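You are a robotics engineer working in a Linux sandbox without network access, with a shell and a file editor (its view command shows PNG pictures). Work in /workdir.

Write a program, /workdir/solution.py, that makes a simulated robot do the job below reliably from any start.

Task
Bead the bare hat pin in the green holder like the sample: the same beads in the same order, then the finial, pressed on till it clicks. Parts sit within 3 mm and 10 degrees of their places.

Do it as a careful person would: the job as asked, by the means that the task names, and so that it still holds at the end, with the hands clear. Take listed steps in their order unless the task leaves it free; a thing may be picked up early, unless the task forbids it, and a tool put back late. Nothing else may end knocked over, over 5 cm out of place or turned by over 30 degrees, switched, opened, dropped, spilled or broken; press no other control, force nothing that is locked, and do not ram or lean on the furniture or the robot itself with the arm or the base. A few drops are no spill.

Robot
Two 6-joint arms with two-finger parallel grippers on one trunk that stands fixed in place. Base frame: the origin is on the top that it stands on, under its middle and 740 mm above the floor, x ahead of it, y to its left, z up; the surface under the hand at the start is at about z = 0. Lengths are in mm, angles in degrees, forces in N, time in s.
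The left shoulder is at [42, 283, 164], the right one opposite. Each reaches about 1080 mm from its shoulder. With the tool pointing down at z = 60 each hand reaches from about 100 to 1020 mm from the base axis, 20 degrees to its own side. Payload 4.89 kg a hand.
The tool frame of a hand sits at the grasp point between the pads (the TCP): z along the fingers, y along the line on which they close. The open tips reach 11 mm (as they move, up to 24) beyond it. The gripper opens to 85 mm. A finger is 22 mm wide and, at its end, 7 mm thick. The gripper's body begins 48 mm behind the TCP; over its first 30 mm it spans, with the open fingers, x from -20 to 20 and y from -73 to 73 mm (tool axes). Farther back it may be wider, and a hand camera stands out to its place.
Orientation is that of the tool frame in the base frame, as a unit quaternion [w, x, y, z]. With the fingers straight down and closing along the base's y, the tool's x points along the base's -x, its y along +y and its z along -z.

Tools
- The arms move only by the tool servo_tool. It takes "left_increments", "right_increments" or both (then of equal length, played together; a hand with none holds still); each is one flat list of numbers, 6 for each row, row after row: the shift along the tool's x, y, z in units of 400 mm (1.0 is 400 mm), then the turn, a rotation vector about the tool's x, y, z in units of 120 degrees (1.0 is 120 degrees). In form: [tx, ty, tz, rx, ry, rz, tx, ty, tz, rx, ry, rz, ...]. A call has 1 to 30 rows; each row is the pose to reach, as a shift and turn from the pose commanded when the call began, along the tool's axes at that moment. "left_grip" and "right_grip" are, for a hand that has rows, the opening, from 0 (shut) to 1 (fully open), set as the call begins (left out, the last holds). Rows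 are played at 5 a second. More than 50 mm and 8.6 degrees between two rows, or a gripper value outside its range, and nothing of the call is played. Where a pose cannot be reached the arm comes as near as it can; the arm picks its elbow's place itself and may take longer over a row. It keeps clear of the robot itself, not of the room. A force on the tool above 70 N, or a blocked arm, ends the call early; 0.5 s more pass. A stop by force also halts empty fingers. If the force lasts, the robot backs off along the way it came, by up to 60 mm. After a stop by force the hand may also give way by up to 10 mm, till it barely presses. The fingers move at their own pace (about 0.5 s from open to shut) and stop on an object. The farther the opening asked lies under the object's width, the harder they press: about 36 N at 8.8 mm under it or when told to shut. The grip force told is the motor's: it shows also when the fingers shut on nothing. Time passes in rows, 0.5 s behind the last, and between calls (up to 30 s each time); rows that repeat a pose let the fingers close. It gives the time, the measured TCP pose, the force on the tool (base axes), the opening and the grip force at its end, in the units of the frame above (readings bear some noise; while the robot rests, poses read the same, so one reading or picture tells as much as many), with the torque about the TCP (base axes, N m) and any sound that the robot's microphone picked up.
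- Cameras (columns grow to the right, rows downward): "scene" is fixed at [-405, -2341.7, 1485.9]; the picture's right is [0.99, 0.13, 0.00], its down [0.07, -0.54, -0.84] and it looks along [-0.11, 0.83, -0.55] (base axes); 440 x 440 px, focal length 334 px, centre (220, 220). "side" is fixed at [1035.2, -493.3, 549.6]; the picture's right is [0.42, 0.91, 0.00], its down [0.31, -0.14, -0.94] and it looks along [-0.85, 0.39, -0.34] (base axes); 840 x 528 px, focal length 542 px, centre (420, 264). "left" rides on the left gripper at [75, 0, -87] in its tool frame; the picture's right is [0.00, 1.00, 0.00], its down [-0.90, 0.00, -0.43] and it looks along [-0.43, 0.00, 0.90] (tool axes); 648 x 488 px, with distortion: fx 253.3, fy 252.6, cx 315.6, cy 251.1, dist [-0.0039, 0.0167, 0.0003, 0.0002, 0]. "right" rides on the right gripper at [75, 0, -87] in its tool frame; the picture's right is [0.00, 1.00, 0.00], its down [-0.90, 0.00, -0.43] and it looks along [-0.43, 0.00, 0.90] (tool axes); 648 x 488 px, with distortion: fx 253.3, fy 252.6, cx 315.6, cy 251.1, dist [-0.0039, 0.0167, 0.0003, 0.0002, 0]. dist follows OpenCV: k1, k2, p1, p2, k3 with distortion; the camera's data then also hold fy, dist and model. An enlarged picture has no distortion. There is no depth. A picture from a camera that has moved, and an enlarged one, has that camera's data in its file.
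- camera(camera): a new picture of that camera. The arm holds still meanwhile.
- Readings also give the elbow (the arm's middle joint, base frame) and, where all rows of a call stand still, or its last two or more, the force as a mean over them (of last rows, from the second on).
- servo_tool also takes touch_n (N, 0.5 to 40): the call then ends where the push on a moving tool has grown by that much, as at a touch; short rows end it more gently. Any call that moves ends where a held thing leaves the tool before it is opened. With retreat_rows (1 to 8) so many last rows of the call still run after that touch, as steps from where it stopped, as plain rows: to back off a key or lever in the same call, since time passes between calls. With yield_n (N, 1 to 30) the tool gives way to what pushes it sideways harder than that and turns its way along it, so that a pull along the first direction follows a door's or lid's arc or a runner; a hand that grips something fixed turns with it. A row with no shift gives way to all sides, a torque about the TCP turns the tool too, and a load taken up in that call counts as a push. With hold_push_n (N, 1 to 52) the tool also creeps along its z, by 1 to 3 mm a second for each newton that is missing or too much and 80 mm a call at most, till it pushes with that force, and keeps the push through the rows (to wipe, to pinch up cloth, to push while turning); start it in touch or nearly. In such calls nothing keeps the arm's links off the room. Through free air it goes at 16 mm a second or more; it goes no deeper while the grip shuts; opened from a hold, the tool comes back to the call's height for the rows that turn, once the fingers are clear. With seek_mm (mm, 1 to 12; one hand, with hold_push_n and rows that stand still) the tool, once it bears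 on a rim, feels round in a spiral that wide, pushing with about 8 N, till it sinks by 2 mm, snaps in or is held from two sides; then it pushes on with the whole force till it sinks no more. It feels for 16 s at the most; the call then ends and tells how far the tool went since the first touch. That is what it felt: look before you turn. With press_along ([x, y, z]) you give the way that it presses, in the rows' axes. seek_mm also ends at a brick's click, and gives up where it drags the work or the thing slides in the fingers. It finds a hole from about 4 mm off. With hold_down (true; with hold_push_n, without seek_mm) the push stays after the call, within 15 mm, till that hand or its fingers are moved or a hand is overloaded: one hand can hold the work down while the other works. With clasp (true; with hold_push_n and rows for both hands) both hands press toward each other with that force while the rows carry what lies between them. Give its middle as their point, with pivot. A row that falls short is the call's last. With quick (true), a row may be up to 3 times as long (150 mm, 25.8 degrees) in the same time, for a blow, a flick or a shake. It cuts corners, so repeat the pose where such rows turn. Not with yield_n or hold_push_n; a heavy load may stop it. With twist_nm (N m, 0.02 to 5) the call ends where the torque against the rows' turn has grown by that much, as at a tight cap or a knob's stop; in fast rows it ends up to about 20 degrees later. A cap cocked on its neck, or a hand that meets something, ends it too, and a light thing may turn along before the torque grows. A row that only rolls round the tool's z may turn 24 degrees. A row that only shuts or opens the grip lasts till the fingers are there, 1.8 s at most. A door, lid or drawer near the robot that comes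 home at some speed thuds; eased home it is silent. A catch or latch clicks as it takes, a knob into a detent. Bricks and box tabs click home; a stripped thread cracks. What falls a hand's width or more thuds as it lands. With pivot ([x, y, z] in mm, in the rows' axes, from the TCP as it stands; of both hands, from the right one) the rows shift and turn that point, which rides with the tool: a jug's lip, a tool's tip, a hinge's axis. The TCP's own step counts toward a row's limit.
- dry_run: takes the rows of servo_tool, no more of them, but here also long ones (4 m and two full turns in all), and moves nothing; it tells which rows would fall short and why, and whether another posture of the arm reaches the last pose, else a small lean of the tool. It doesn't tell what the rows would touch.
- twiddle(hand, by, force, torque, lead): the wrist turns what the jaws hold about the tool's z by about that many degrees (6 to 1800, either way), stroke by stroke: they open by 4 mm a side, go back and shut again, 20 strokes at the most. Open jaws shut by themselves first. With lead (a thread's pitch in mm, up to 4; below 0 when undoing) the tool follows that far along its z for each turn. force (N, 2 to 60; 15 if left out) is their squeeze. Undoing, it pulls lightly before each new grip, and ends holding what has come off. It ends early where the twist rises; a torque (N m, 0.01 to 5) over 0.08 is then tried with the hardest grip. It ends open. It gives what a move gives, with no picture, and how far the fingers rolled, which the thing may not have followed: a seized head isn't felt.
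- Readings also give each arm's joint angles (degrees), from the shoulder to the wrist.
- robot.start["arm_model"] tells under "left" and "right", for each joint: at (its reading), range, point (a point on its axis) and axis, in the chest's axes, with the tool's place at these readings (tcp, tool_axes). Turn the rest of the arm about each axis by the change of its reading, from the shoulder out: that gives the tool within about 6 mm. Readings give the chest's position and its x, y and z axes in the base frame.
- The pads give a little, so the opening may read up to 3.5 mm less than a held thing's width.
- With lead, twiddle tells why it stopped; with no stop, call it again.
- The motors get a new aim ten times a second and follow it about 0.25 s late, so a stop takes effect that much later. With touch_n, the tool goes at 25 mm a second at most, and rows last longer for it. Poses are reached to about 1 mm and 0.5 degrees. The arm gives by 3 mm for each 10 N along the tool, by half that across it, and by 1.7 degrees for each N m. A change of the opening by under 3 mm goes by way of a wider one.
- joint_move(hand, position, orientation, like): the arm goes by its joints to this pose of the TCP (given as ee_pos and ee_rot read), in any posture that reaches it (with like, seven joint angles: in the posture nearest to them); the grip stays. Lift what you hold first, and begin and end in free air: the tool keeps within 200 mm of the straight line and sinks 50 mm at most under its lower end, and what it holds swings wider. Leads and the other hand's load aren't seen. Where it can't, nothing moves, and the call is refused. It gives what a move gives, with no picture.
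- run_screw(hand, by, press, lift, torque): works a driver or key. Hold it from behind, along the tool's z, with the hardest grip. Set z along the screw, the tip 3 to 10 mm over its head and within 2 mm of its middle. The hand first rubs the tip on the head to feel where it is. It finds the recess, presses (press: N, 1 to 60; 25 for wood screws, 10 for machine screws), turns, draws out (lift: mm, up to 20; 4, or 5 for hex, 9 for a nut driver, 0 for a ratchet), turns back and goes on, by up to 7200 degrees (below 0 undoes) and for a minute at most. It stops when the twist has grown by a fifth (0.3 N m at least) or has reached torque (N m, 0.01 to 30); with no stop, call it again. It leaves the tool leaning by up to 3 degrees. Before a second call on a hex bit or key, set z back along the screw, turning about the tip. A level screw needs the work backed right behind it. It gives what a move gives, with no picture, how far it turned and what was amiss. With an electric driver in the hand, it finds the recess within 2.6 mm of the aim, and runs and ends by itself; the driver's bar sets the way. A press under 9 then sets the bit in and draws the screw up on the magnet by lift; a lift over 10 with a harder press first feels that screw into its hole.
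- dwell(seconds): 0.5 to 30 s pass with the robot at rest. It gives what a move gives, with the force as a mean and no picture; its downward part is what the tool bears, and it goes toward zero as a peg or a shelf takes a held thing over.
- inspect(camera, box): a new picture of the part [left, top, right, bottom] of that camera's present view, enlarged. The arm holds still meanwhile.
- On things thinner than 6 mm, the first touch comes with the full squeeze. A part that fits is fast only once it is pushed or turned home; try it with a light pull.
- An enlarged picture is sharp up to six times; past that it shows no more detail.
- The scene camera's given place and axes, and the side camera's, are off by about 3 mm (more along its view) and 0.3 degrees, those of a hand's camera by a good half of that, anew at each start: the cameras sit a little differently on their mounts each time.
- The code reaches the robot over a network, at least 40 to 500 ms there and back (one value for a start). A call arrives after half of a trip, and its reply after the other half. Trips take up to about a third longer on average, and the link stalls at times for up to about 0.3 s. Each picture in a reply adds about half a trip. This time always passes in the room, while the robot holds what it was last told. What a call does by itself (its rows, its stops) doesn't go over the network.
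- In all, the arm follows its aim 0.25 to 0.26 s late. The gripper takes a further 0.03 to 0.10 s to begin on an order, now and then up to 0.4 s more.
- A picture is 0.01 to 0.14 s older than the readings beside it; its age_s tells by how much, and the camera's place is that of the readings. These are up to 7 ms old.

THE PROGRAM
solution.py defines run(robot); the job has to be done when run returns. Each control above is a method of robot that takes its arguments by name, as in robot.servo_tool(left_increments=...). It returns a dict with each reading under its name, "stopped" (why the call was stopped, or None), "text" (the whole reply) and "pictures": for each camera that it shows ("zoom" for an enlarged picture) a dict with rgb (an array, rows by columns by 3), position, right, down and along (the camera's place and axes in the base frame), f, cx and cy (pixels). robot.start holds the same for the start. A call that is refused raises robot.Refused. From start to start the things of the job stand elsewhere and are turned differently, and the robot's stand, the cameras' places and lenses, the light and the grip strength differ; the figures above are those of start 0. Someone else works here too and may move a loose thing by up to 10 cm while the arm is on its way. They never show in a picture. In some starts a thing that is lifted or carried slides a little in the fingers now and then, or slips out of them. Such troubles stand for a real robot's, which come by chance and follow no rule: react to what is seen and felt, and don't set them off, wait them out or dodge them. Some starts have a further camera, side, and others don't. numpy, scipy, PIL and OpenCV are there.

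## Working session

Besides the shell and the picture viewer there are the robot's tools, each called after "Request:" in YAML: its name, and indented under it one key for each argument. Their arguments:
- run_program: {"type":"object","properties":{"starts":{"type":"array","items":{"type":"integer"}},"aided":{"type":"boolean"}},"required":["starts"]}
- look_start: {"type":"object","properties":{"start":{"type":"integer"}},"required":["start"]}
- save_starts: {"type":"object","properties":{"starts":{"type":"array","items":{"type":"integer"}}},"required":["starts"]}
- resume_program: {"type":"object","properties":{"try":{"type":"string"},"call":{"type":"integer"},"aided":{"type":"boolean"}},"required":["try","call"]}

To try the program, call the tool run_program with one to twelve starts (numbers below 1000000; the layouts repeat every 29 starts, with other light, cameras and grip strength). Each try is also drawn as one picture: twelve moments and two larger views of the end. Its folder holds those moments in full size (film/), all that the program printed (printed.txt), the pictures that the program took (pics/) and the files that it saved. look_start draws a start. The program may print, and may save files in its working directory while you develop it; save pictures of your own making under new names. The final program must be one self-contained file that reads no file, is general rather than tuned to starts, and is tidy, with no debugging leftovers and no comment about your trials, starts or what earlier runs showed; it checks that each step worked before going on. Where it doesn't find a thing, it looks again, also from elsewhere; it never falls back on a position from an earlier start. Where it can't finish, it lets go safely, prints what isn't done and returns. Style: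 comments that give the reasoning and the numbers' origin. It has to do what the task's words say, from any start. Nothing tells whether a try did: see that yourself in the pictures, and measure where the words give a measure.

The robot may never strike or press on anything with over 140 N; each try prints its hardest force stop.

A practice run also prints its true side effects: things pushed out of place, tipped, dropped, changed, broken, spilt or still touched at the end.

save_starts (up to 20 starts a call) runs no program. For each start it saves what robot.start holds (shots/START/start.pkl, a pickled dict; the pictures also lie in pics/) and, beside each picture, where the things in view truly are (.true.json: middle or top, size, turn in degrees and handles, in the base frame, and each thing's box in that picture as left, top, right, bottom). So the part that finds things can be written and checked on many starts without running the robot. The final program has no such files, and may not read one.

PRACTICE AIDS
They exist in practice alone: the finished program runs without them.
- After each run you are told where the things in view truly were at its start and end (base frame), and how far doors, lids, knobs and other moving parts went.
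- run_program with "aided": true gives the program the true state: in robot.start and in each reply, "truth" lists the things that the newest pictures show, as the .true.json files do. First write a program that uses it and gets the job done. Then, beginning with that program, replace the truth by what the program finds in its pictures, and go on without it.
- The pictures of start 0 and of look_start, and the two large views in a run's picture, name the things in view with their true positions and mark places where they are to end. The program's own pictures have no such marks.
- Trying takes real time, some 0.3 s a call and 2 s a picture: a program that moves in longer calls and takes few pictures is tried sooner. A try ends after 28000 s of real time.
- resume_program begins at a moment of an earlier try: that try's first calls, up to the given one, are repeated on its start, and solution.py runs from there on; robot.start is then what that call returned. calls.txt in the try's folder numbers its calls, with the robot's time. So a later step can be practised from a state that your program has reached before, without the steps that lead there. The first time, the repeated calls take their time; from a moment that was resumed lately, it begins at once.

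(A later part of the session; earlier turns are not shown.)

```bash
cd /workdir; cat > mont.py <<'E'
import sys,cv2,numpy as np
def mont(files,out,cols=2,w=None):
    ims=[cv2.imread(f) if isinstance(f,str) else f for f in files]
    if w: ims=[cv2.resize(i,(w,int(i.shape[0]*w/i.shape[1])),interpolation=cv2.INTER_AREA if i.shape[1]>w else cv2.INTER_CUBIC) for i in ims]
    H=max(i.shape[0] for i in ims);W=max(i.shape[1] for i in ims)
    rows=(len(ims)+cols-1)//cols
    M=np.zeros((rows*H,cols*W,3),np.uint8)
    for k,i in enumerate(ims):
        M[k//cols*H:k//cols*H+i.shape[0],k%cols*W:k%cols*W+i.shape[1]]=i
    cv2.imwrite(out,M)
if __name__=='__main__':
    mont(sys.argv[4:],sys.argv[1],int(sys.argv[2]),int(sys.argv[3]) or None)
E
python3 mont.py /tmp/m.png 2 0 shots/{2,3,4,8}/pics/000_side.png
python3 - <<'E'
import pickle
for s in range(29):
    d=pickle.load(open(f'/workdir/shots/{s}/start.pkl','rb'))
    print(s,d['pictures']['side']['position'],d['pictures']['scene']['position'],d['pictures']['left']['f'],d['pictures']['left']['cx'],d['pictures']['left']['rgb'].shape,d['arm_model']['left']['point'][0],d['arm_model']['right']['point'][0])
E
```

```text
0 [1035.2 -493.3  549.6] [ -405.  -2341.7  1485.9] 253.3 315.6 (488, 648, 3) [60.0, 420.0, 0.0] [60.0, -420.0, 0.0]
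1 [  19.7 1198.   745.1] [ 761.1 1061.5  854.9] 253.3 315.6 (488, 648, 3) [60.0, 420.0, 0.0] [60.0, -420.0, 0.0]
2 [  -22.5 -2059.3   874.5] [   47.5 -1400.2  1236.6] 253.3 315.6 (488, 648, 3) [60.0, 420.0, 0.0] [60.0, -420.0, 0.0]
3 [-1575.3  1089.    875.9] [991.1 261.8 786.8] 253.3 315.6 (488, 648, 3) [60.0, 420.0, 0.0] [60.0, -420.0, 0.0]
4 [   26.2 -2122.9   611. ] [ -455.7 -1616.8  1150.6] 253.3 315.6 (488, 648, 3) [60.0, 420.0, 0.0] [60.0, -420.0, 0.0]
5 [ 111.6 2024.   744.2] [ 523.6  324.  1380.5] 253.3 315.6 (488, 648, 3) [60.0, 420.0, 0.0] [60.0, -420.0, 0.0]
6 [-1598.9   954.5  1544.3] [ 826.4 1112.2  672.8] 253.3 315.6 (488, 648, 3) [60.0, 420.0, 0.0] [60.0, -420.0, 0.0]
7 [ 101.5 1624.3  746.7] [1042.9  122.6 1365. ] 253.3 315.6 (488, 648, 3) [60.0, 420.0, 0.0] [60.0, -420.0, 0.0]
8 [ 361.  1218.4  775.1] [1050.9  154.1  633.7] 253.3 315.6 (488, 648, 3) [60.0, 420.0, 0.0] [60.0, -420.0, 0.0]
9 [  145.  -2410.1  1015. ] [ -225.9 -1952.3  1243.3] 253.3 315.6 (488, 648, 3) [60.0, 420.0, 0.0] [60.0, -420.0, 0.0]
10 [ 184.4 1422.2  909.7] [-1134.7   790.7  1354.9] 253.3 315.6 (488, 648, 3) [60.0, 420.0, 0.0] [60.0, -420.0, 0.0]
11 [   69.1 -1904.    532.5] [-1070.8   596.9  1484.4] 253.3 315.6 (488, 648, 3) [60.0, 420.0, 0.0] [60.0, -420.0, 0.0]
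12 [578.9 962.2 765.8] [ 232.7 1438.9 1207.4] 253.3 315.6 (488, 648, 3) [60.0, 420.0, 0.0] [60.0, -420.0, 0.0]
13 [ 455.5 1687.3  546.7] [ 623.2 -818.8 1241.1] 253.3 315.6 (488, 648, 3) [60.0, 420.0, 0.0] [60.0, -420.0, 0.0]
14 [-122.9 1883.1  536. ] [1160.   998.7  536. ] 253.3 315.6 (488, 648, 3) [60.0, 420.0, 0.0] [60.0, -420.0, 0.0]
15 [-1684.   1320.6   730.2] [1322.   471.2  773. ] 253.3 315.6 (488, 648, 3) [60.0, 420.0, 0.0] [60.0, -420.0, 0.0]
16 [-279.8 1282.4  726.7] [  72.1  457.8 1568.2] 253.3 315.6 (488, 648, 3) [60.0, 420.0, 0.0] [60.0, -420.0, 0.0]
17 [  850.  -1096.1   482.9] [ -557.6 -1420.3  1401.8] 253.3 315.6 (488, 648, 3) [60.0, 420.0, 0.0] [60.0, -420.0, 0.0]
18 [  910.5 -1019.1   624.7] [-1715.8   920.   1179.9] 253.3 315.6 (488, 648, 3) [60.0, 420.0, 0.0] [60.0, -420.0, 0.0]
19 [  204.7 -1676.    683.4] [-1119.6   600.7  1482. ] 253.3 315.6 (488, 648, 3) [60.0, 420.0, 0.0] [60.0, -420.0, 0.0]
20 [  470.  -1488.5   538.2] [ -146.  -1514.9  1191.9] 253.3 315.6 (488, 648, 3) [60.0, 420.0, 0.0] [60.0, -420.0, 0.0]
21 [842.7 393.9 561.8] [-1174.4   614.6  1432.2] 253.3 315.6 (488, 648, 3) [60.0, 420.0, 0.0] [60.0, -420.0, 0.0]
22 [ 415.4 1087.9  473.4] [1014.  -147.2 1528.9] 253.3 315.6 (488, 648, 3) [60.0, 420.0, 0.0] [60.0, -420.0, 0.0]
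23 [ 404.9 1042.9  635.1] [  -19.5 -1350.4  1377.8] 253.3 315.6 (488, 648, 3) [60.0, 420.0, 0.0] [60.0, -420.0, 0.0]
24 [  638.6 -1695.7   960.7] [    5.6 -1540.2  1118.3] 253.3 315.6 (488, 648, 3) [60.0, 420.0, 0.0] [60.0, -420.0, 0.0]
25 [ 390.1 1032.2  647.4] [ 122.4  449.7 1545.8] 253.3 315.6 (488, 648, 3) [60.0, 420.0, 0.0] [60.0, -420.0, 0.0]
26 [ 512.  1122.6  904. ] [ 410.9    6.8 1429.3] 253.3 315.6 (488, 648, 3) [60.0, 420.0, 0.0] [60.0, -420.0, 0.0]
27 [  109.4 -3534.7  1377.1] [  -11.6 -1734.4  1505.2] 253.3 315.6 (488, 648, 3) [60.0, 420.0, 0.0] [60.0, -420.0, 0.0]
28 [-1201.4   483.1  1465.4] [585.8 784.5 529.6] 253.3 315.6 (488, 648, 3) [60.0, 420.0, 0.0] [60.0, -420.0, 0.0]
```

View /tmp/m.png

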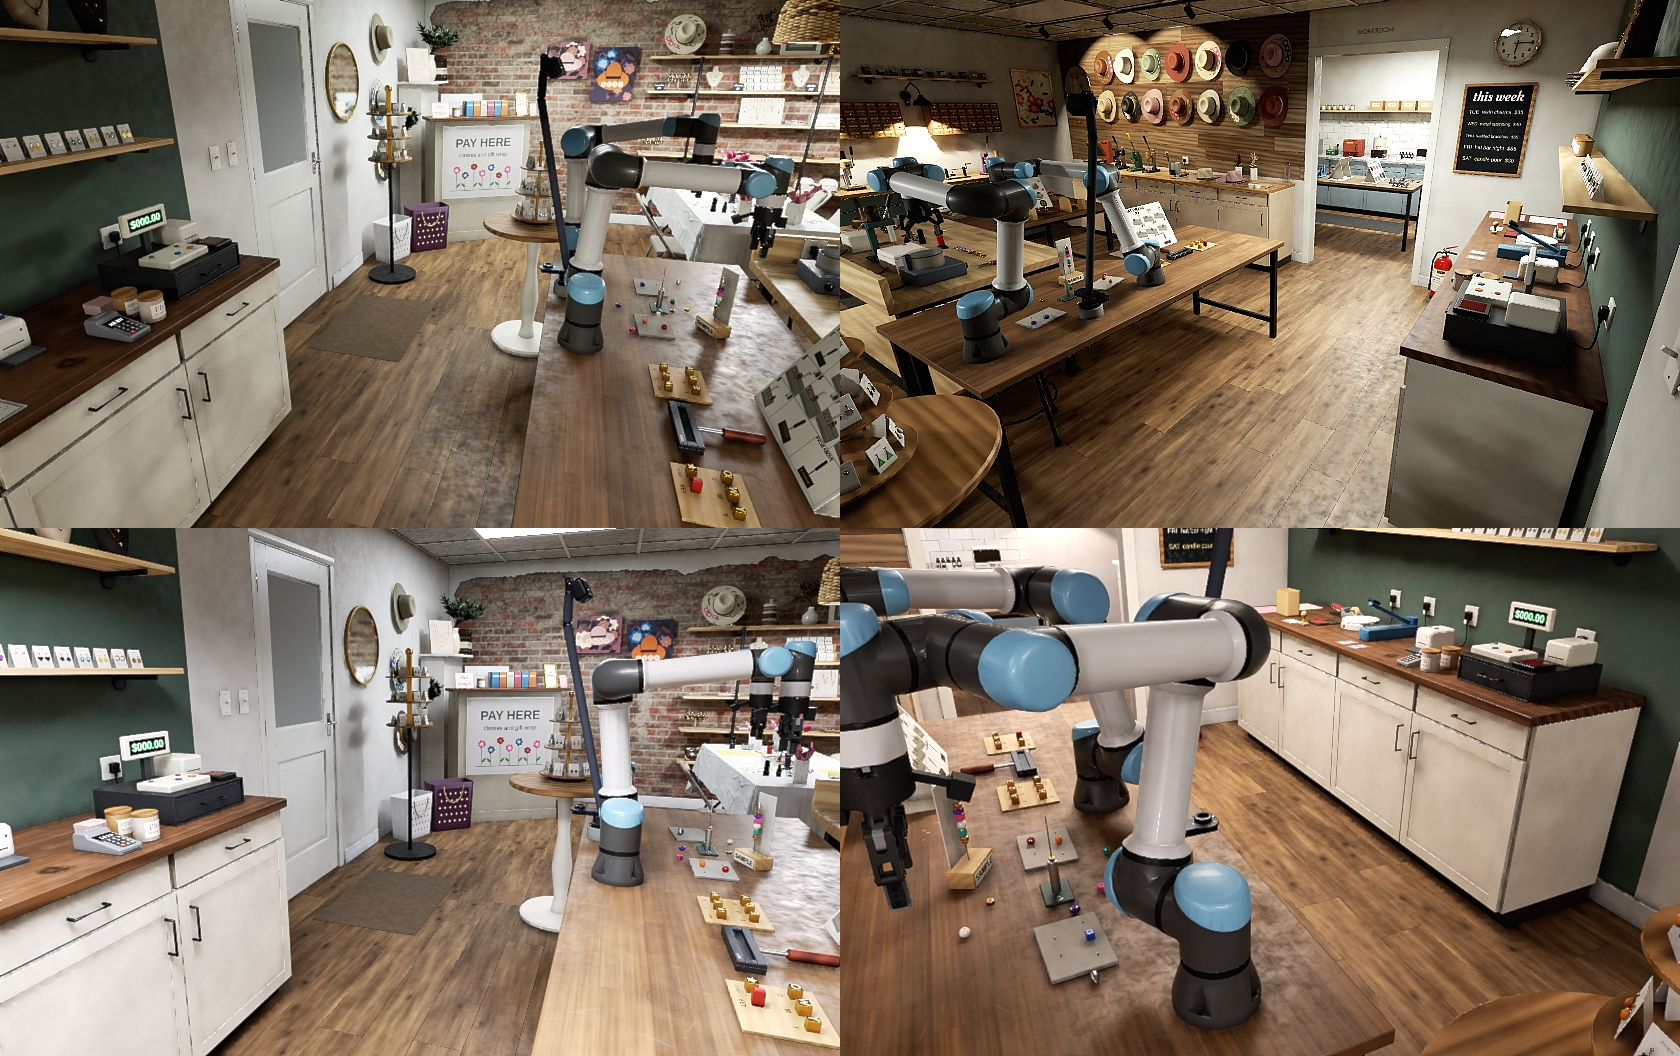

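```bash
mkdir -p /workdir/dev; cd /workdir; cat > dev/base.py <<'E'
import math, pickle, os
import cv2
import numpy as np
from scipy.spatial.transform import Rotation as Rot

CAM_AT = np.array([75.0, 0.0, -87.0])
CAM_AXES = np.array([[0, 1, 0], [-0.9028, 0, -0.43], [-0.43, 0, 0.9028]]).T  # right, down, along in tool axes
DOWN = np.diag([-1.0, 1.0, -1.0])

def unit(v):
    v = np.asarray(v, float)
    return v / np.linalg.norm(v)
def rotv(axis, deg):
    return Rot.from_rotvec(unit(axis) * math.radians(deg)).as_matrix()
def quat_R(q):
    return Rot.from_quat([q[1], q[2], q[3], q[0]]).as_matrix()
def R_quat(R):
    q = Rot.from_matrix(R).as_quat()
    return [float(q[3]), float(q[0]), float(q[1]), float(q[2])]
def down(yaw=0, lean=0):
    """Tool pointing down, leaned forward (away from its camera) by lean, then turned by yaw."""
    return rotv([0, 0, 1], yaw) @ rotv([0, 1, 0], -lean) @ DOWN

class Arm:
    def __init__(self, robot, side):
        self.robot, self.side = robot, side
        self.read(robot.start)
        self.cp, self.cR = self.p.copy(), self.R.copy()
    def read(self, r):
        s = self.side
        self.last = r
        self.p = np.array(r[s + '_ee_pos'], float)
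        self.R = quat_R(r[s + '_ee_rot'])
        self.q = r[s + '_joint angles']
        self.width = r[s + '_grip_width']
        self.force = np.array(r[s + '_force'])
    def rows(self, poses):
        out = []
        for p, R in poses:
            out += list(self.cR.T @ (p - self.cp) / 400) + list(np.degrees(Rot.from_matrix(self.cR.T @ R).as_rotvec()) / 120)
        return [float(v) for v in out]
    def path(self, p, R, mm=40, deg=8):
        d = Rot.from_matrix(self.cR.T @ R).as_rotvec()
        n = int(max(1, math.ceil(np.linalg.norm(p - self.cp) / mm), math.ceil(np.degrees(np.linalg.norm(d)) / deg)))
        return [(self.cp + (p - self.cp) * k / n, self.cR @ Rot.from_rotvec(d * k / n).as_matrix()) for k in range(1, n + 1)]
    def move(self, p=None, R=None, grip=None, mm=40, deg=8, hold=0, **kw):
        p = self.cp if p is None else np.asarray(p, float)
        R = self.cR if R is None else R
        poses = self.path(p, R, mm, deg) + [(p, R)] * hold
        while poses:
            part, poses = poses[:20], poses[20:]
            a = {self.side + '_increments': self.rows(part)}
            if grip is not None:
                a[self.side + '_grip'] = float(np.clip(grip / 85, 0, 1))
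            r = self.robot.servo_tool(**a, **kw)
            self.read(r)
            if r['stopped']:
                self.cp, self.cR = self.p.copy(), self.R.copy()
                return r
            self.cp, self.cR = part[-1]
        return r
    def aim(self, cam, yaw, lean, grip=None):
        R = down(yaw, lean)
        return self.move(np.asarray(cam, float) - R @ CAM_AT, R, grip)
    def pic(self):
        return self.robot.camera(camera=self.side)['pictures'][self.side]
    def zoom(self, box):
        return self.robot.inspect(camera=self.side, box=[int(v) for v in box])['pictures']['zoom']

def project(pic, P):
    d = np.asarray(P, float) - pic['position']
    z = d @ pic['along']
    return np.stack([pic['cx'] + pic['f'] * (d @ pic['right']) / z, pic['cy'] + pic.get('fy', pic['f']) * (d @ pic['down']) / z], -1)
def campic(arm):
    A = arm.R @ CAM_AXES
    return dict(position=arm.p + arm.R @ CAM_AT, right=A[:, 0], down=A[:, 1], along=A[:, 2], f=253.3, cx=315.6, cy=251.1)
def zoom_at(arm, P, half):
    c = campic(arm); u, v = project(c, P); h = half * 253.3 / ((np.asarray(P) - c['position']) @ c['along'])
    return arm.zoom([max(0, u - h), max(0, v - h), min(648, u + h), min(488, v + h)])
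def save(name, pic):
    pickle.dump(pic, open(name + '.pkl', 'wb'))
    cv2.imwrite(name + '.png', pic['rgb'][..., ::-1])
E
cat > dev/e1.py <<'E'
def run(robot):
    import time
    T = robot.start['truth']; print(T if len(str(T))<300 else str(T)[:600])
    L, Rr = Arm(robot, 'left'), Arm(robot, 'right')
    r = L.move([350, 420, 420], down())
    print(r['text']); print(r.keys(), list(r['pictures']))
    r = Rr.aim([200, -150, 520], 0, -20); print(r['text'])
    save('over', Rr.pic())
    r = Rr.aim([180, -180, 330], 21, 25); print(r['text'])
    save('samp', Rr.pic())
    z = zoom_at(Rr, [416, -68, 130], 110); print({k: (v if k != 'rgb' else v.shape) for k, v in z.items()}); save('sampz', z)
    z = zoom_at(Rr, [416, -68, 150], 60); print({k: (v if k != 'rgb' else v.shape) for k, v in z.items()}); save('sampz2', z)
    z = zoom_at(Rr, [300, -110, 100], 90); save('pinz', z)
    z = zoom_at(Rr, [300, -110, 180], 15); print({k: (v if k != 'rgb' else v.shape) for k, v in z.items()}); save('pinz2', z)
    Rr.aim([200, -300, 400], 0, 0)
    Rr.aim([200, -330, 200], 0, 0)
    save('b', Rr.pic())
    save('b1', zoom_at(Rr, [252, -316, 20], 25))
    save('b2', zoom_at(Rr, [350, -360, 20], 25))
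    save('b3', zoom_at(Rr, [293, -436, 15], 25))
    save('b4', zoom_at(Rr, [202, -152, 13], 25))
    Rr.aim([200, -300, 400], 0, 0)
E
cat dev/base.py dev/e1.py > solution.py
```

```text
(no output)
```

Request:
run_program:
  starts: [0]
  aided: true

```text
start 0: the program ran to its end; ended at 20 s after 17 calls; force stops 0; side effects: none; picture: runs/004_start0/film.png
truly, at the start (base frame, mm): gold wheel bead middle [244.0, -116.0, 5.0], turned 151.0 degrees; teal barrel bead middle [252.0, -316.0, 20.0], turned -137.0 degrees; white round bead middle [249.0, 234.0, 9.0], turned -53.0 degrees; purple faceted bead middle [53.0, 132.0, 7.0], turned -167.0 degrees; gold wheel bead middle [293.0, -436.0, 15.0], turned 110.0 degrees; pin finial middle [202.0, -152.0, 13.0], turned 103.0 degrees; bare hat pin middle [300.0, -110.0, 100.0], turned -90.0 degrees; sample hat pin middle [416.0, -68.0, 115.0], turned -69.0 degrees; red round bead middle [350.0, -360.0, 19.0], turned -66.0 degrees
truly, at the end (base frame, mm): gold wheel bead middle [244.0, -116.0, 5.0], turned 151.0 degrees; teal barrel bead middle [252.0, -316.0, 20.0], turned -137.0 degrees; white round bead middle [249.0, 234.0, 9.0], turned -53.0 degrees; pink cube bead middle [227.0, -77.0, 8.0], turned 15.0 degrees; purple faceted bead middle [53.0, 132.0, 7.0], turned -167.0 degrees; gold wheel bead middle [293.0, -436.0, 15.0], turned 110.0 degrees; pin finial middle [202.0, -152.0, 13.0], turned 103.0 degrees; bare hat pin middle [300.0, -110.0, 100.0], turned -90.0 degrees; orange barrel bead middle [284.0, -359.0, 20.0], turned -66.0 degrees; red round bead middle [350.0, -360.0, 19.0], turned -66.0 degrees; bead board middle [311.0, -347.0, 8.0], turned -66.0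 degrees; sample hat pin middle [416.0, -68.0, 115.0], turned -69.0 degrees; letter h type middle [254.0, -593.0, 20.0], turned -90.0 degrees; letter a type middle [326.0, -593.0, 20.0], turned -90.0 degrees
 'right_force', 'right_wrist_torque', 'right_grip_width', 'right_finger_force', 'right_joint angles', 'right_elbow', "left joints allow a turn about the tool's z of", 'chest position', 'chest axes', 'truth', 'pictures']) []
time: 4.7
left_ee_pos: [350.6, 420.1, 419.7]
left_ee_rot: [0.0, 0.0, 1.0, 0.0]
left_force: [0.3, -0.9, -0.3]
left_wrist_torque: [-0.01, -0.02, -0.03]
left_grip_width: 85.1
left_finger_force: 0.0
left_joint angles: [-27.5, -29.9, 0.0, 100.6, 70.7, 90.0, -27.5]
left_elbow: [-125.2, 316.1, 533.4]
right_ee_pos: [239.8, -150.4, 412.8]
right_ee_rot: [-0.172, -0.001, 0.985, -0.003]
right_force: [-0.8, -0.8, 0.4]
right_wrist_torque: [0.04, -0.04, 0.04]
right_grip_width: 85.2
right_finger_force: 0.1
right_joint angles: [25.1, -16.6, 0.0, 91.8, 56.9, 82.0, 23.8]
right_elbow: [-53.2, -464.1, 567.8]
right joints allow a turn about the tool's z of: [150.0, -190.0]
chest position: [0.0, -0.0, 164.0]
chest axes: [[1.0, 0.0, 0.0], [0.0, 1.0, 0.0], [0.0, 0.0, 1.0]]
time: 7.6
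left_ee_pos: [350.5, 420.0, 419.7]
left_ee_rot: [0.0, 0.0, 1.0, 0.0]
left_force: [-0.1, -0.2, -0.5]
left_wrist_torque: [0.02, -0.01, -0.01]
left_grip_width: 85.1
left_finger_force: 0.2
left_joint angles: [-27.5, -29.9, 0.0, 100.6, 70.7, 90.0, -27.5]
left_elbow: [-125.2, 316.1, 533.4]
right_ee_pos: [277.6, -142.2, 283.1]
right_ee_rot: [0.21, -0.178, 0.96, 0.04]
right_force: [-0.4, 0.2, 0.5]
right_wrist_torque: [0.03, 0.04, -0.02]
right_grip_width: 85.2
right_finger_force: 0.0
right_joint angles: [33.3, -35.2, 0.0, 132.4, 121.5, 95.0, 11.2]
right_elbow: [-149.1, -547.9, 510.7]
right joints allow a turn about the tool's z of: [160.0, -180.0]
chest position: [0.0, -0.0, 164.0]
chest axes: [[1.0, 0.0, 0.0], [0.0, 1.0, 0.0], [0.0, 0.0, 1.0]]
{'position': array([ 179. , -180.6,  330.6]), 'right': array([-0.3574,  0.9339, -0.0014]), 'down': array([0.5942, 0.2287, 0.7711]), 'along': array([ 0.7205,  0.2747, -0.6368]), 'f': 724.3, 'cx': 282.8, 'cy': 218.3, 'age_s': 0.027, 'rgb': (488, 648, 3)}
{'position': array([ 179. , -180.6,  330.6]), 'right': array([-0.3574,  0.9339, -0.0014]), 'down': array([0.5943, 0.2287, 0.771 ]), 'along': array([ 0.7204,  0.2747, -0.6368]), 'f': 1284.0, 'cx': 248.3, 'cy': 132.4, 'age_s': 0.033, 'rgb': (488, 648, 3)}
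{'position': array([ 179. , -180.6,  330.6]), 'right': array([-0.3574,  0.9339, -0.0014]), 'down': array([0.5943, 0.2287, 0.771 ]), 'along': array([ 0.7204,  0.2747, -0.6369]), 'f': 3241.6, 'cx': -20.5, 'cy': 706.7, 'age_s': 0.019, 'rgb': (488, 648, 3)}
```

```bash
cd /workdir/runs/004_start0; ls . pics; head -c 1500 printed.txt; cat calls.txt | cut -c1-200; python3 /workdir/mont.py /tmp/m.png 3 0 over.png samp.png sampz.png sampz2.png pinz.png pinz2.png; python3 /workdir/mont.py /tmp/m2.png 3 0 b.png b1.png b2.png b3.png b4.png
```

```text
.:
b.pkl
b.png
b1.pkl
b1.png
b2.pkl
b2.png
b3.pkl
b3.png
b4.pkl
b4.png
calls.txt
film
film.png
over.pkl
over.png
pics
pinz.pkl
pinz.png
pinz2.pkl
pinz2.png
printed.txt
samp.pkl
samp.png
sampz.pkl
sampz.png
sampz2.pkl
sampz2.png
solution.py

pics:
000_left.json
000_left.png
000_right.json
000_right.png
000_scene.json
000_scene.png
000_side.json
000_side.png
003_right.json
003_right.png
006_right.json
006_right.png
007_zoom.json
007_zoom.png
008_zoom.json
008_zoom.png
009_zoom.json
009_zoom.png
010_zoom.json
010_zoom.png
014_right.json
014_right.png
015_zoom.json
015_zoom.png
016_zoom.json
016_zoom.png
017_zoom.json
017_zoom.png
018_zoom.json
018_zoom.png
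[{'name': 'gold wheel bead', 'centre': [244.0, -116.0, 5.0], 'size': [18.0, 18.0, 10.0], 'yaw': 151.0, 'tilt': 0, 'foot_top_z': [0.0, 10.0]}, {'name': 'teal barrel bead', 'centre': [252.0, -316.0, 20.0], 'size': [17.0, 17.0, 20.0], 'yaw': -137.0, 'tilt': 0, 'foot_top_z': [10.0, 30.0]}, {'name': 'white round bead', 'centre': [249.0, 234.0, 9.0], 'size': [20.0, 20.0, 18.0], 'yaw': -53.0, 'tilt': 0, 'foot_top_z': [0.0, 18.0]}, {'name': 'purple faceted bead', 'centre': [53.0, 132.0, 7.0], 'size': [22.0, 19.0, 14.0], 'yaw': -167.0, 'tilt': 0, 'foot_top_z': [0.0, 14.0]}, {'name': 'gold wheel bead', 
time: 2.2
left_ee_pos: [350.1, 420.2, 419.6]
left_ee_rot: [0.002, 0.0, 1.0, -0.002]
left_force: [0.2, 0.3, 0.9]
left_wrist_torque: [0.02, -0.03, 0.01]
left_grip_width: 85.1
left_finger_force: 0.2
left_joint angles: [-27.8, -30.1, 0.0, 100.7, 70.7, 89.7, -27.9]
left_elbow: [-126.7, 316.5, 533.5]
right_ee_pos: [508.7, -236.3, 417.0]
right_ee_rot: [0.0, 0.0, 1.0, 0.0]
right_force: [0.6, -0.2, 0.2]
right_wrist_torque: [0.01, 0.01, -0.04]
right_grip_width: 85.2
right_finger_force: 0.0
right_joint angles: [6.2, -2.7, 0.0, 82.3, 79.7, 90.0, 6.2]
right_elbow: [41.0, -413.8, 590.9]
left joints allow a turn about the tool's z of: [140.0, -200.0]
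chest position: [0.0, -0.0, 164.0]
chest axes: [[1.0, 0.0001, 0.0], [-0.0001, 1.0, 0.0], [0.0, 0.0, 1.0]]
dict_keys(['stopped', 'text', 'time', 'left_ee_pos', 'left_ee_rot', 'left_force', 'left_wrist_torque', 'left_grip_width', 'left_finger_force', 'left_1 2.2 s servo_tool
2 4.7 s servo_tool
3 5.2 s camera
4 7.6 s servo_tool
5 7.9 s camera
6 8.5 s inspect
7 9.1 s inspect
8 9.8 s inspect
9 10.3 s inspect
10 12.3 s servo_tool
11 14.4 s servo_tool
12 14.8 s camera
13 15.3 s inspect
14 15.9 s inspect
15 16.5 s inspect
16 17.1 s inspect
17 19.4 s servo_tool
```

View /tmp/m.png

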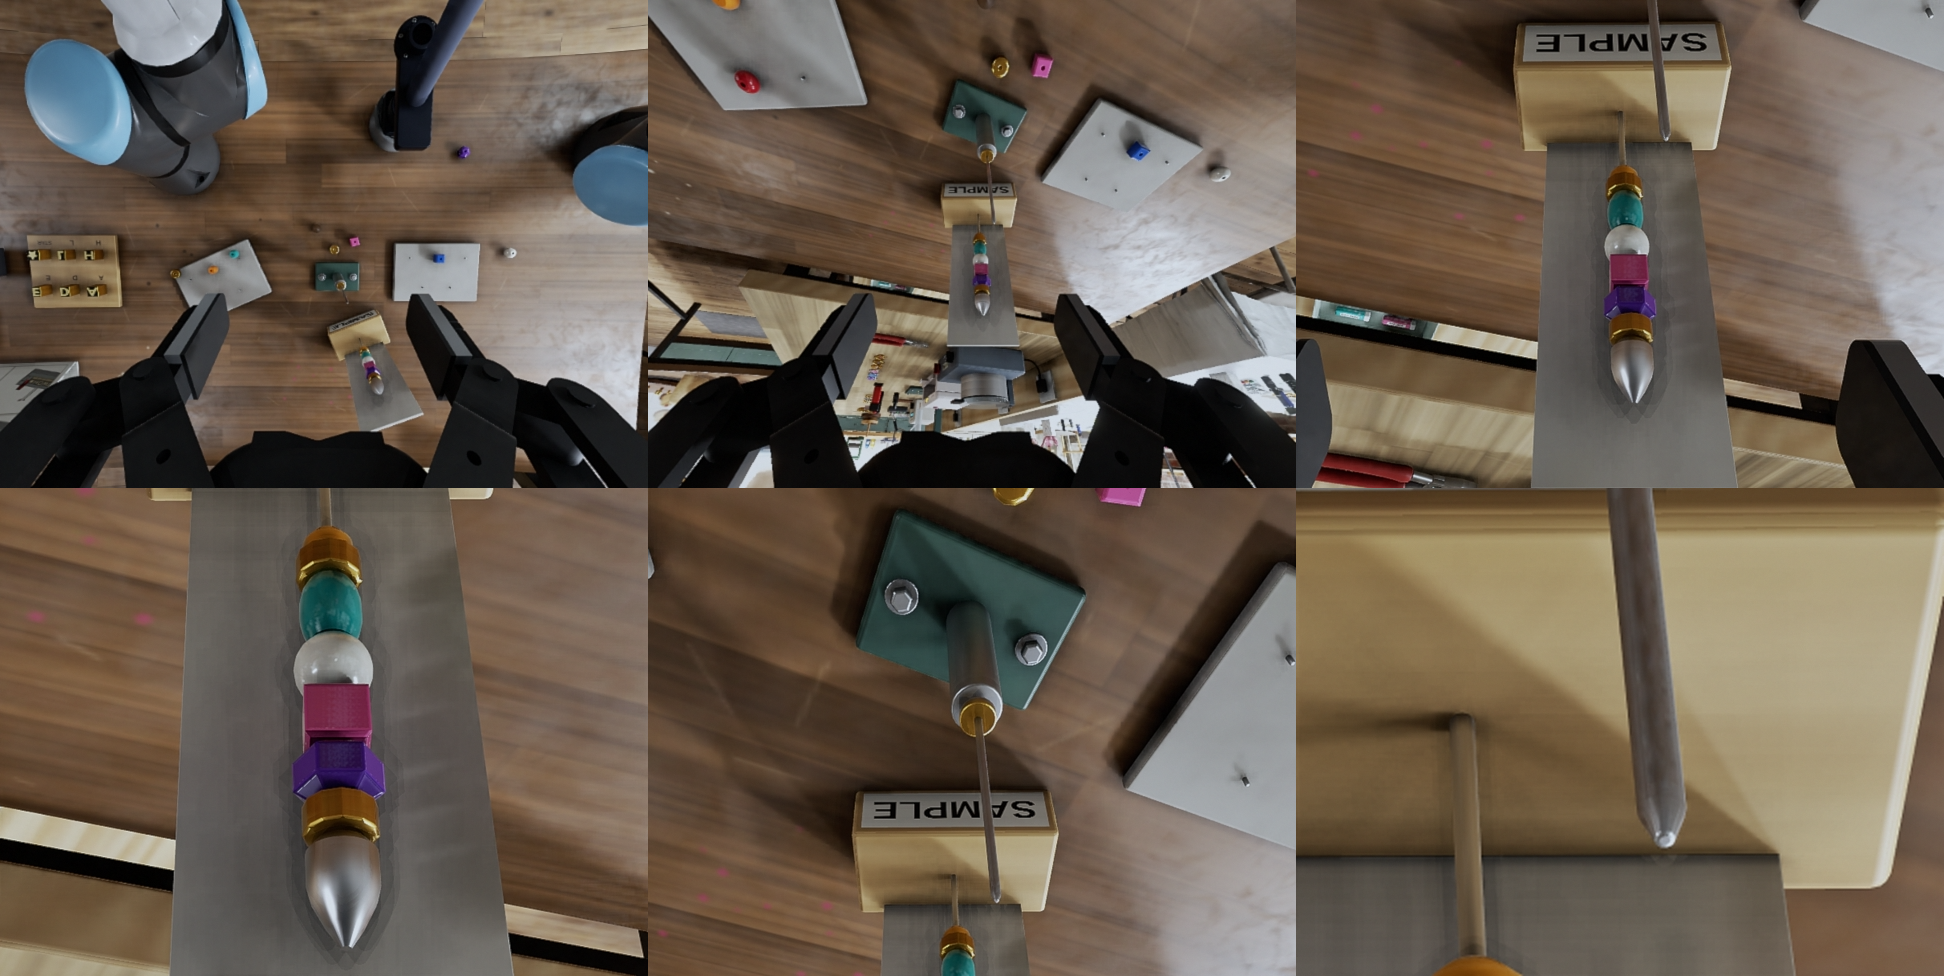

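View /tmp/m2.png

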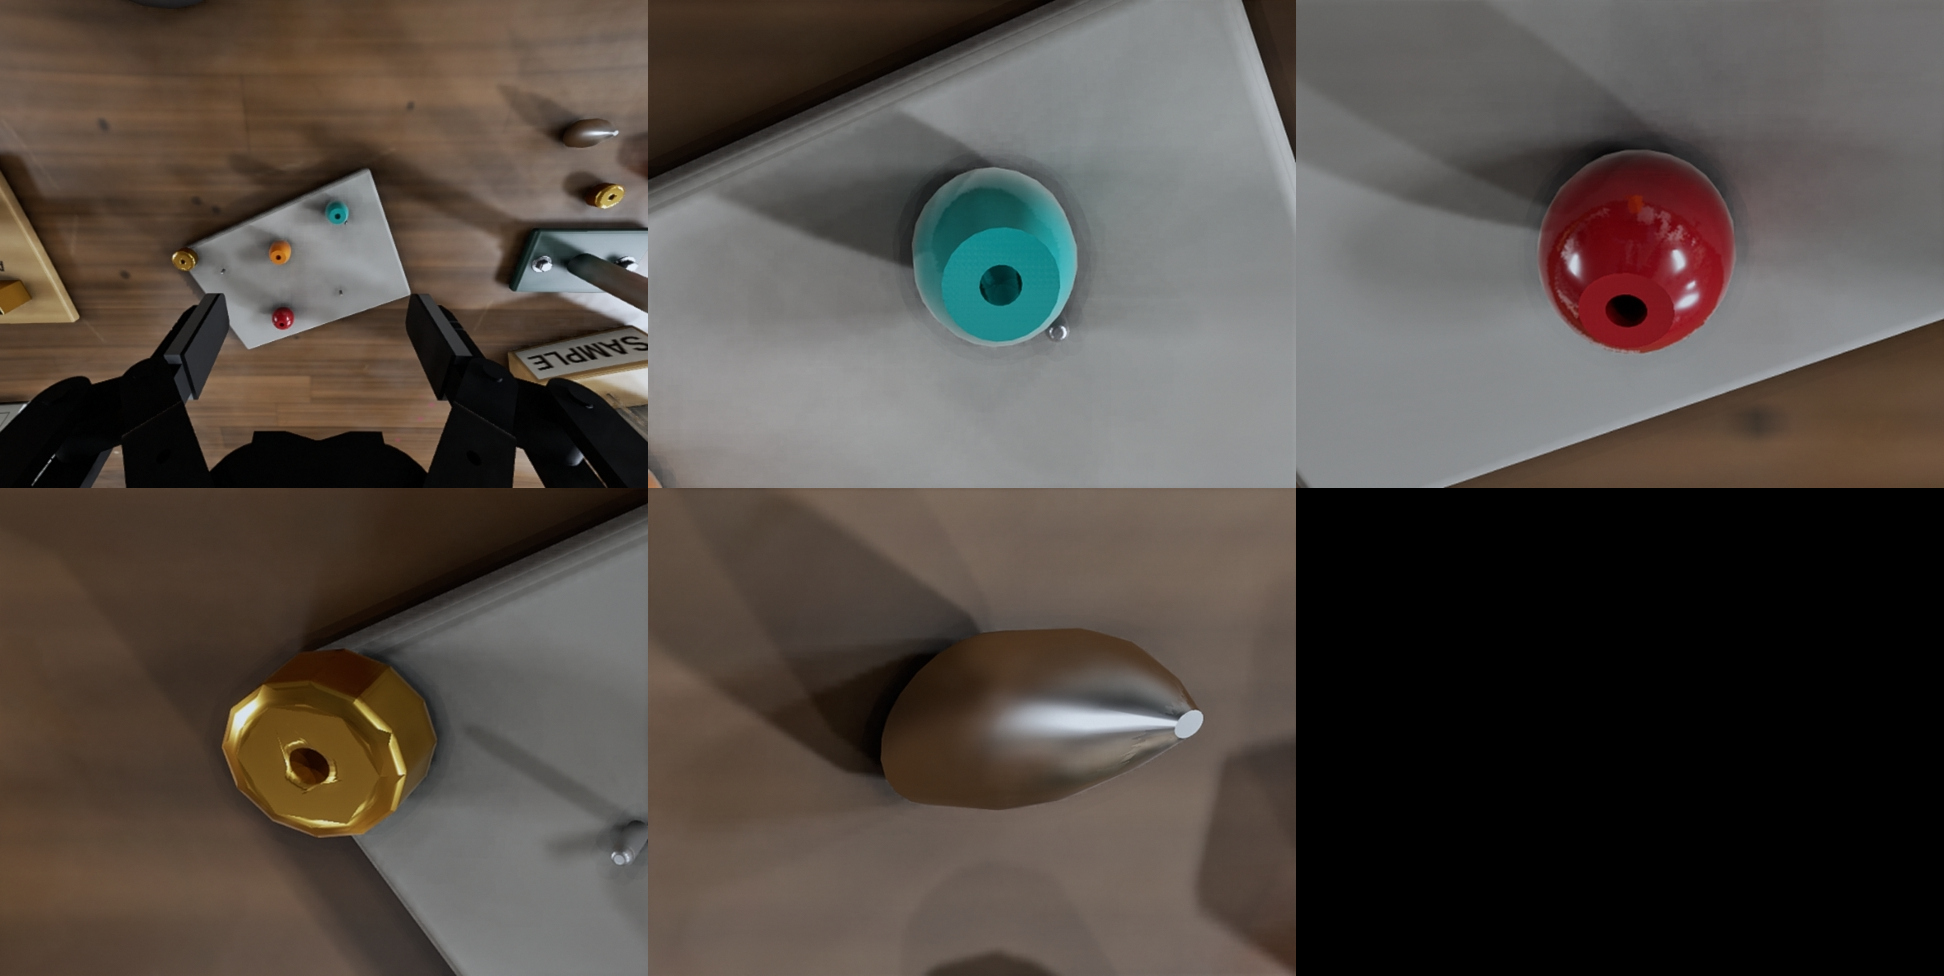

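```bash
cd /workdir; cat > dev/e2.py <<'E'
def run(robot):
    L, Rr = Arm(robot, 'left'), Arm(robot, 'right')
    # right camera looks at the left hand from the side
    L.move([400, 200, 400], down())
    Rr.move([400, -250, 450], down(90, 0))
    r = Rr.aim([400, -200, 430], 90, 64.5); print(r['text'])
    robot.dwell(seconds=1)
    P = np.array([400, 200, 470.])
    save('h_side', zoom_at(Rr, P + [0,0,60], 220)); L.read(robot.dwell(seconds=0.5)); print('L', L.p, L.R, L.q)
    save('h_side2', zoom_at(Rr, P, 110))
    L.move(R=down(90), hold=4)
    save('h_front85', zoom_at(Rr, P, 110)); print('L', L.p, L.R)
    for g in (40, 20, 0):
        L.move(grip=g, hold=4); print(g, L.width, L.p)
        save('h_front%d' % g, zoom_at(Rr, P, 110))
    L.move(R=down(0), grip=18, hold=4); print(L.width, L.p)
    save('h_side18', zoom_at(Rr, P - [0,0,60], 50))
    save('own18', L.zoom([235, 220, 395, 340]))
    L.move([350, 420, 420], down())
    Rr.aim([300, -330, 330], 90, 30)
    Rr.aim([300, -330, 150], 90, 64.5); robot.dwell(seconds=1)
    save('pin_side', zoom_at(Rr, [300, -110, 100], 110))
    save('pin_top', zoom_at(Rr, [300, -110, 180], 25))
    save('pin_mid', zoom_at(Rr, [300, -110, 90], 25))
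    save('samp_side', zoom_at(Rr, [416, -68, 115], 130))
    save('mast', zoom_at(Rr, [130, -68, 115], 130))
    Rr.aim([300, -330, 330], 90, 30)
    Rr.move([300, -250, 350], down(180-10, 0))
    Rr.aim([300, -100, 330], 160, 30)
    save('mast2', Rr.pic())
E
cat dev/base.py dev/e2.py > solution.py
```

```text
(no output)
```

Request:
run_program:
  starts: [0]
  aided: true

```text
start 0: the program ran to its end; ended at 48 s after 31 calls; force stops 0; side effects: none; picture: runs/005_start0/film.png
truly, at the start (base frame, mm): gold wheel bead middle [244.0, -116.0, 5.0], turned 151.0 degrees; teal barrel bead middle [252.0, -316.0, 20.0], turned -137.0 degrees; white round bead middle [249.0, 234.0, 9.0], turned -53.0 degrees; purple faceted bead middle [53.0, 132.0, 7.0], turned -167.0 degrees; gold wheel bead middle [293.0, -436.0, 15.0], turned 110.0 degrees; pin finial middle [202.0, -152.0, 13.0], turned 103.0 degrees; bare hat pin middle [300.0, -110.0, 100.0], turned -90.0 degrees; sample hat pin middle [416.0, -68.0, 115.0], turned -69.0 degrees; red round bead middle [350.0, -360.0, 19.0], turned -66.0 degrees
truly, at the end (base frame, mm): gold wheel bead middle [244.0, -116.0, 5.0], turned 151.0 degrees; teal barrel bead middle [252.0, -316.0, 20.0], turned -137.0 degrees; white round bead middle [249.0, 234.0, 9.0], turned -53.0 degrees; pink cube bead middle [227.0, -77.0, 8.0], turned 15.0 degrees; purple faceted bead middle [53.0, 132.0, 7.0], turned -167.0 degrees; gold wheel bead middle [293.0, -436.0, 15.0], turned 110.0 degrees; pin finial middle [202.0, -152.0, 13.0], turned 103.0 degrees; bare hat pin middle [300.0, -110.0, 100.0], turned -90.0 degrees; blue cube bead middle [260.0, 90.0, 18.0], turned -90.0 degrees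; sample hat pin middle [416.0, -68.0, 115.0], turned -69.0 degrees; bead board middle [290.0, 90.0, 8.0], turned -90.0 degrees; orange barrel bead middle [284.0, -359.0, 20.0], turned -66.0 degrees; bead board middle [311.0, -347.0, 8.0], turned -66.0 degrees; red round bead middle [350.0, -360.0, 19.0], turned -66.0 degrees
time: 7.4
left_ee_pos: [399.1, 200.8, 400.6]
left_ee_rot: [0.0, 0.0, 1.0, 0.0]
left_force: [-0.7, 0.0, 0.7]
left_wrist_torque: [0.0, -0.02, 0.02]
left_grip_width: 85.1
left_finger_force: 0.0
left_joint angles: [13.5, -14.4, 0.0, 94.5, 80.2, 90.0, 13.5]
left_elbow: [-44.2, 438.1, 577.4]
right_ee_pos: [398.3, -90.7, 460.7]
right_ee_rot: [0.376, -0.599, 0.599, 0.375]
right_force: [1.2, 0.2, 0.1]
right_wrist_torque: [-0.01, -0.02, -0.01]
right_grip_width: 85.2
right_finger_force: 0.1
right_joint angles: [-3.9, -22.2, 0.0, 109.0, 79.1, 26.0, -98.7]
right_elbow: [-99.1, -401.2, 559.3]
right joints allow a turn about the tool's z of: [270.0, -70.0]
chest position: [0.0, -0.0, 164.0]
chest axes: [[1.0, 0.0, 0.0], [0.0, 1.0, 0.0], [0.0, 0.0, 1.0]]
L [399.1 200.8 400.5] [[-1.  0.  0.]
 [ 0.  1.  0.]
 [ 0.  0. -1.]] [13.5, -14.4, 0.0, 94.5, 80.2, 90.0, 13.5]
L [400.2 199.9 399.8] [[ 0.         -0.999996   -0.00282885]
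 [-1.          0.          0.        ]
 [ 0.          0.00282885 -0.999996  ]]
40 40.0 [400.3 199.9 399.8]
20 20.3 [400.3 199.9 399.8]
0 0.1 [400.3 199.9 399.8]
18.1 [400.3 199.7 399.7]
```

```bash
cd /workdir/runs/005_start0; python3 /workdir/mont.py /tmp/m.png 3 0 h_side.png h_side2.png h_front85.png h_front20.png h_side18.png own18.png; python3 /workdir/mont.py /tmp/m2.png 3 0 pin_side.png pin_top.png pin_mid.png samp_side.png mast.png mast2.png
```

```text
(no output)
```

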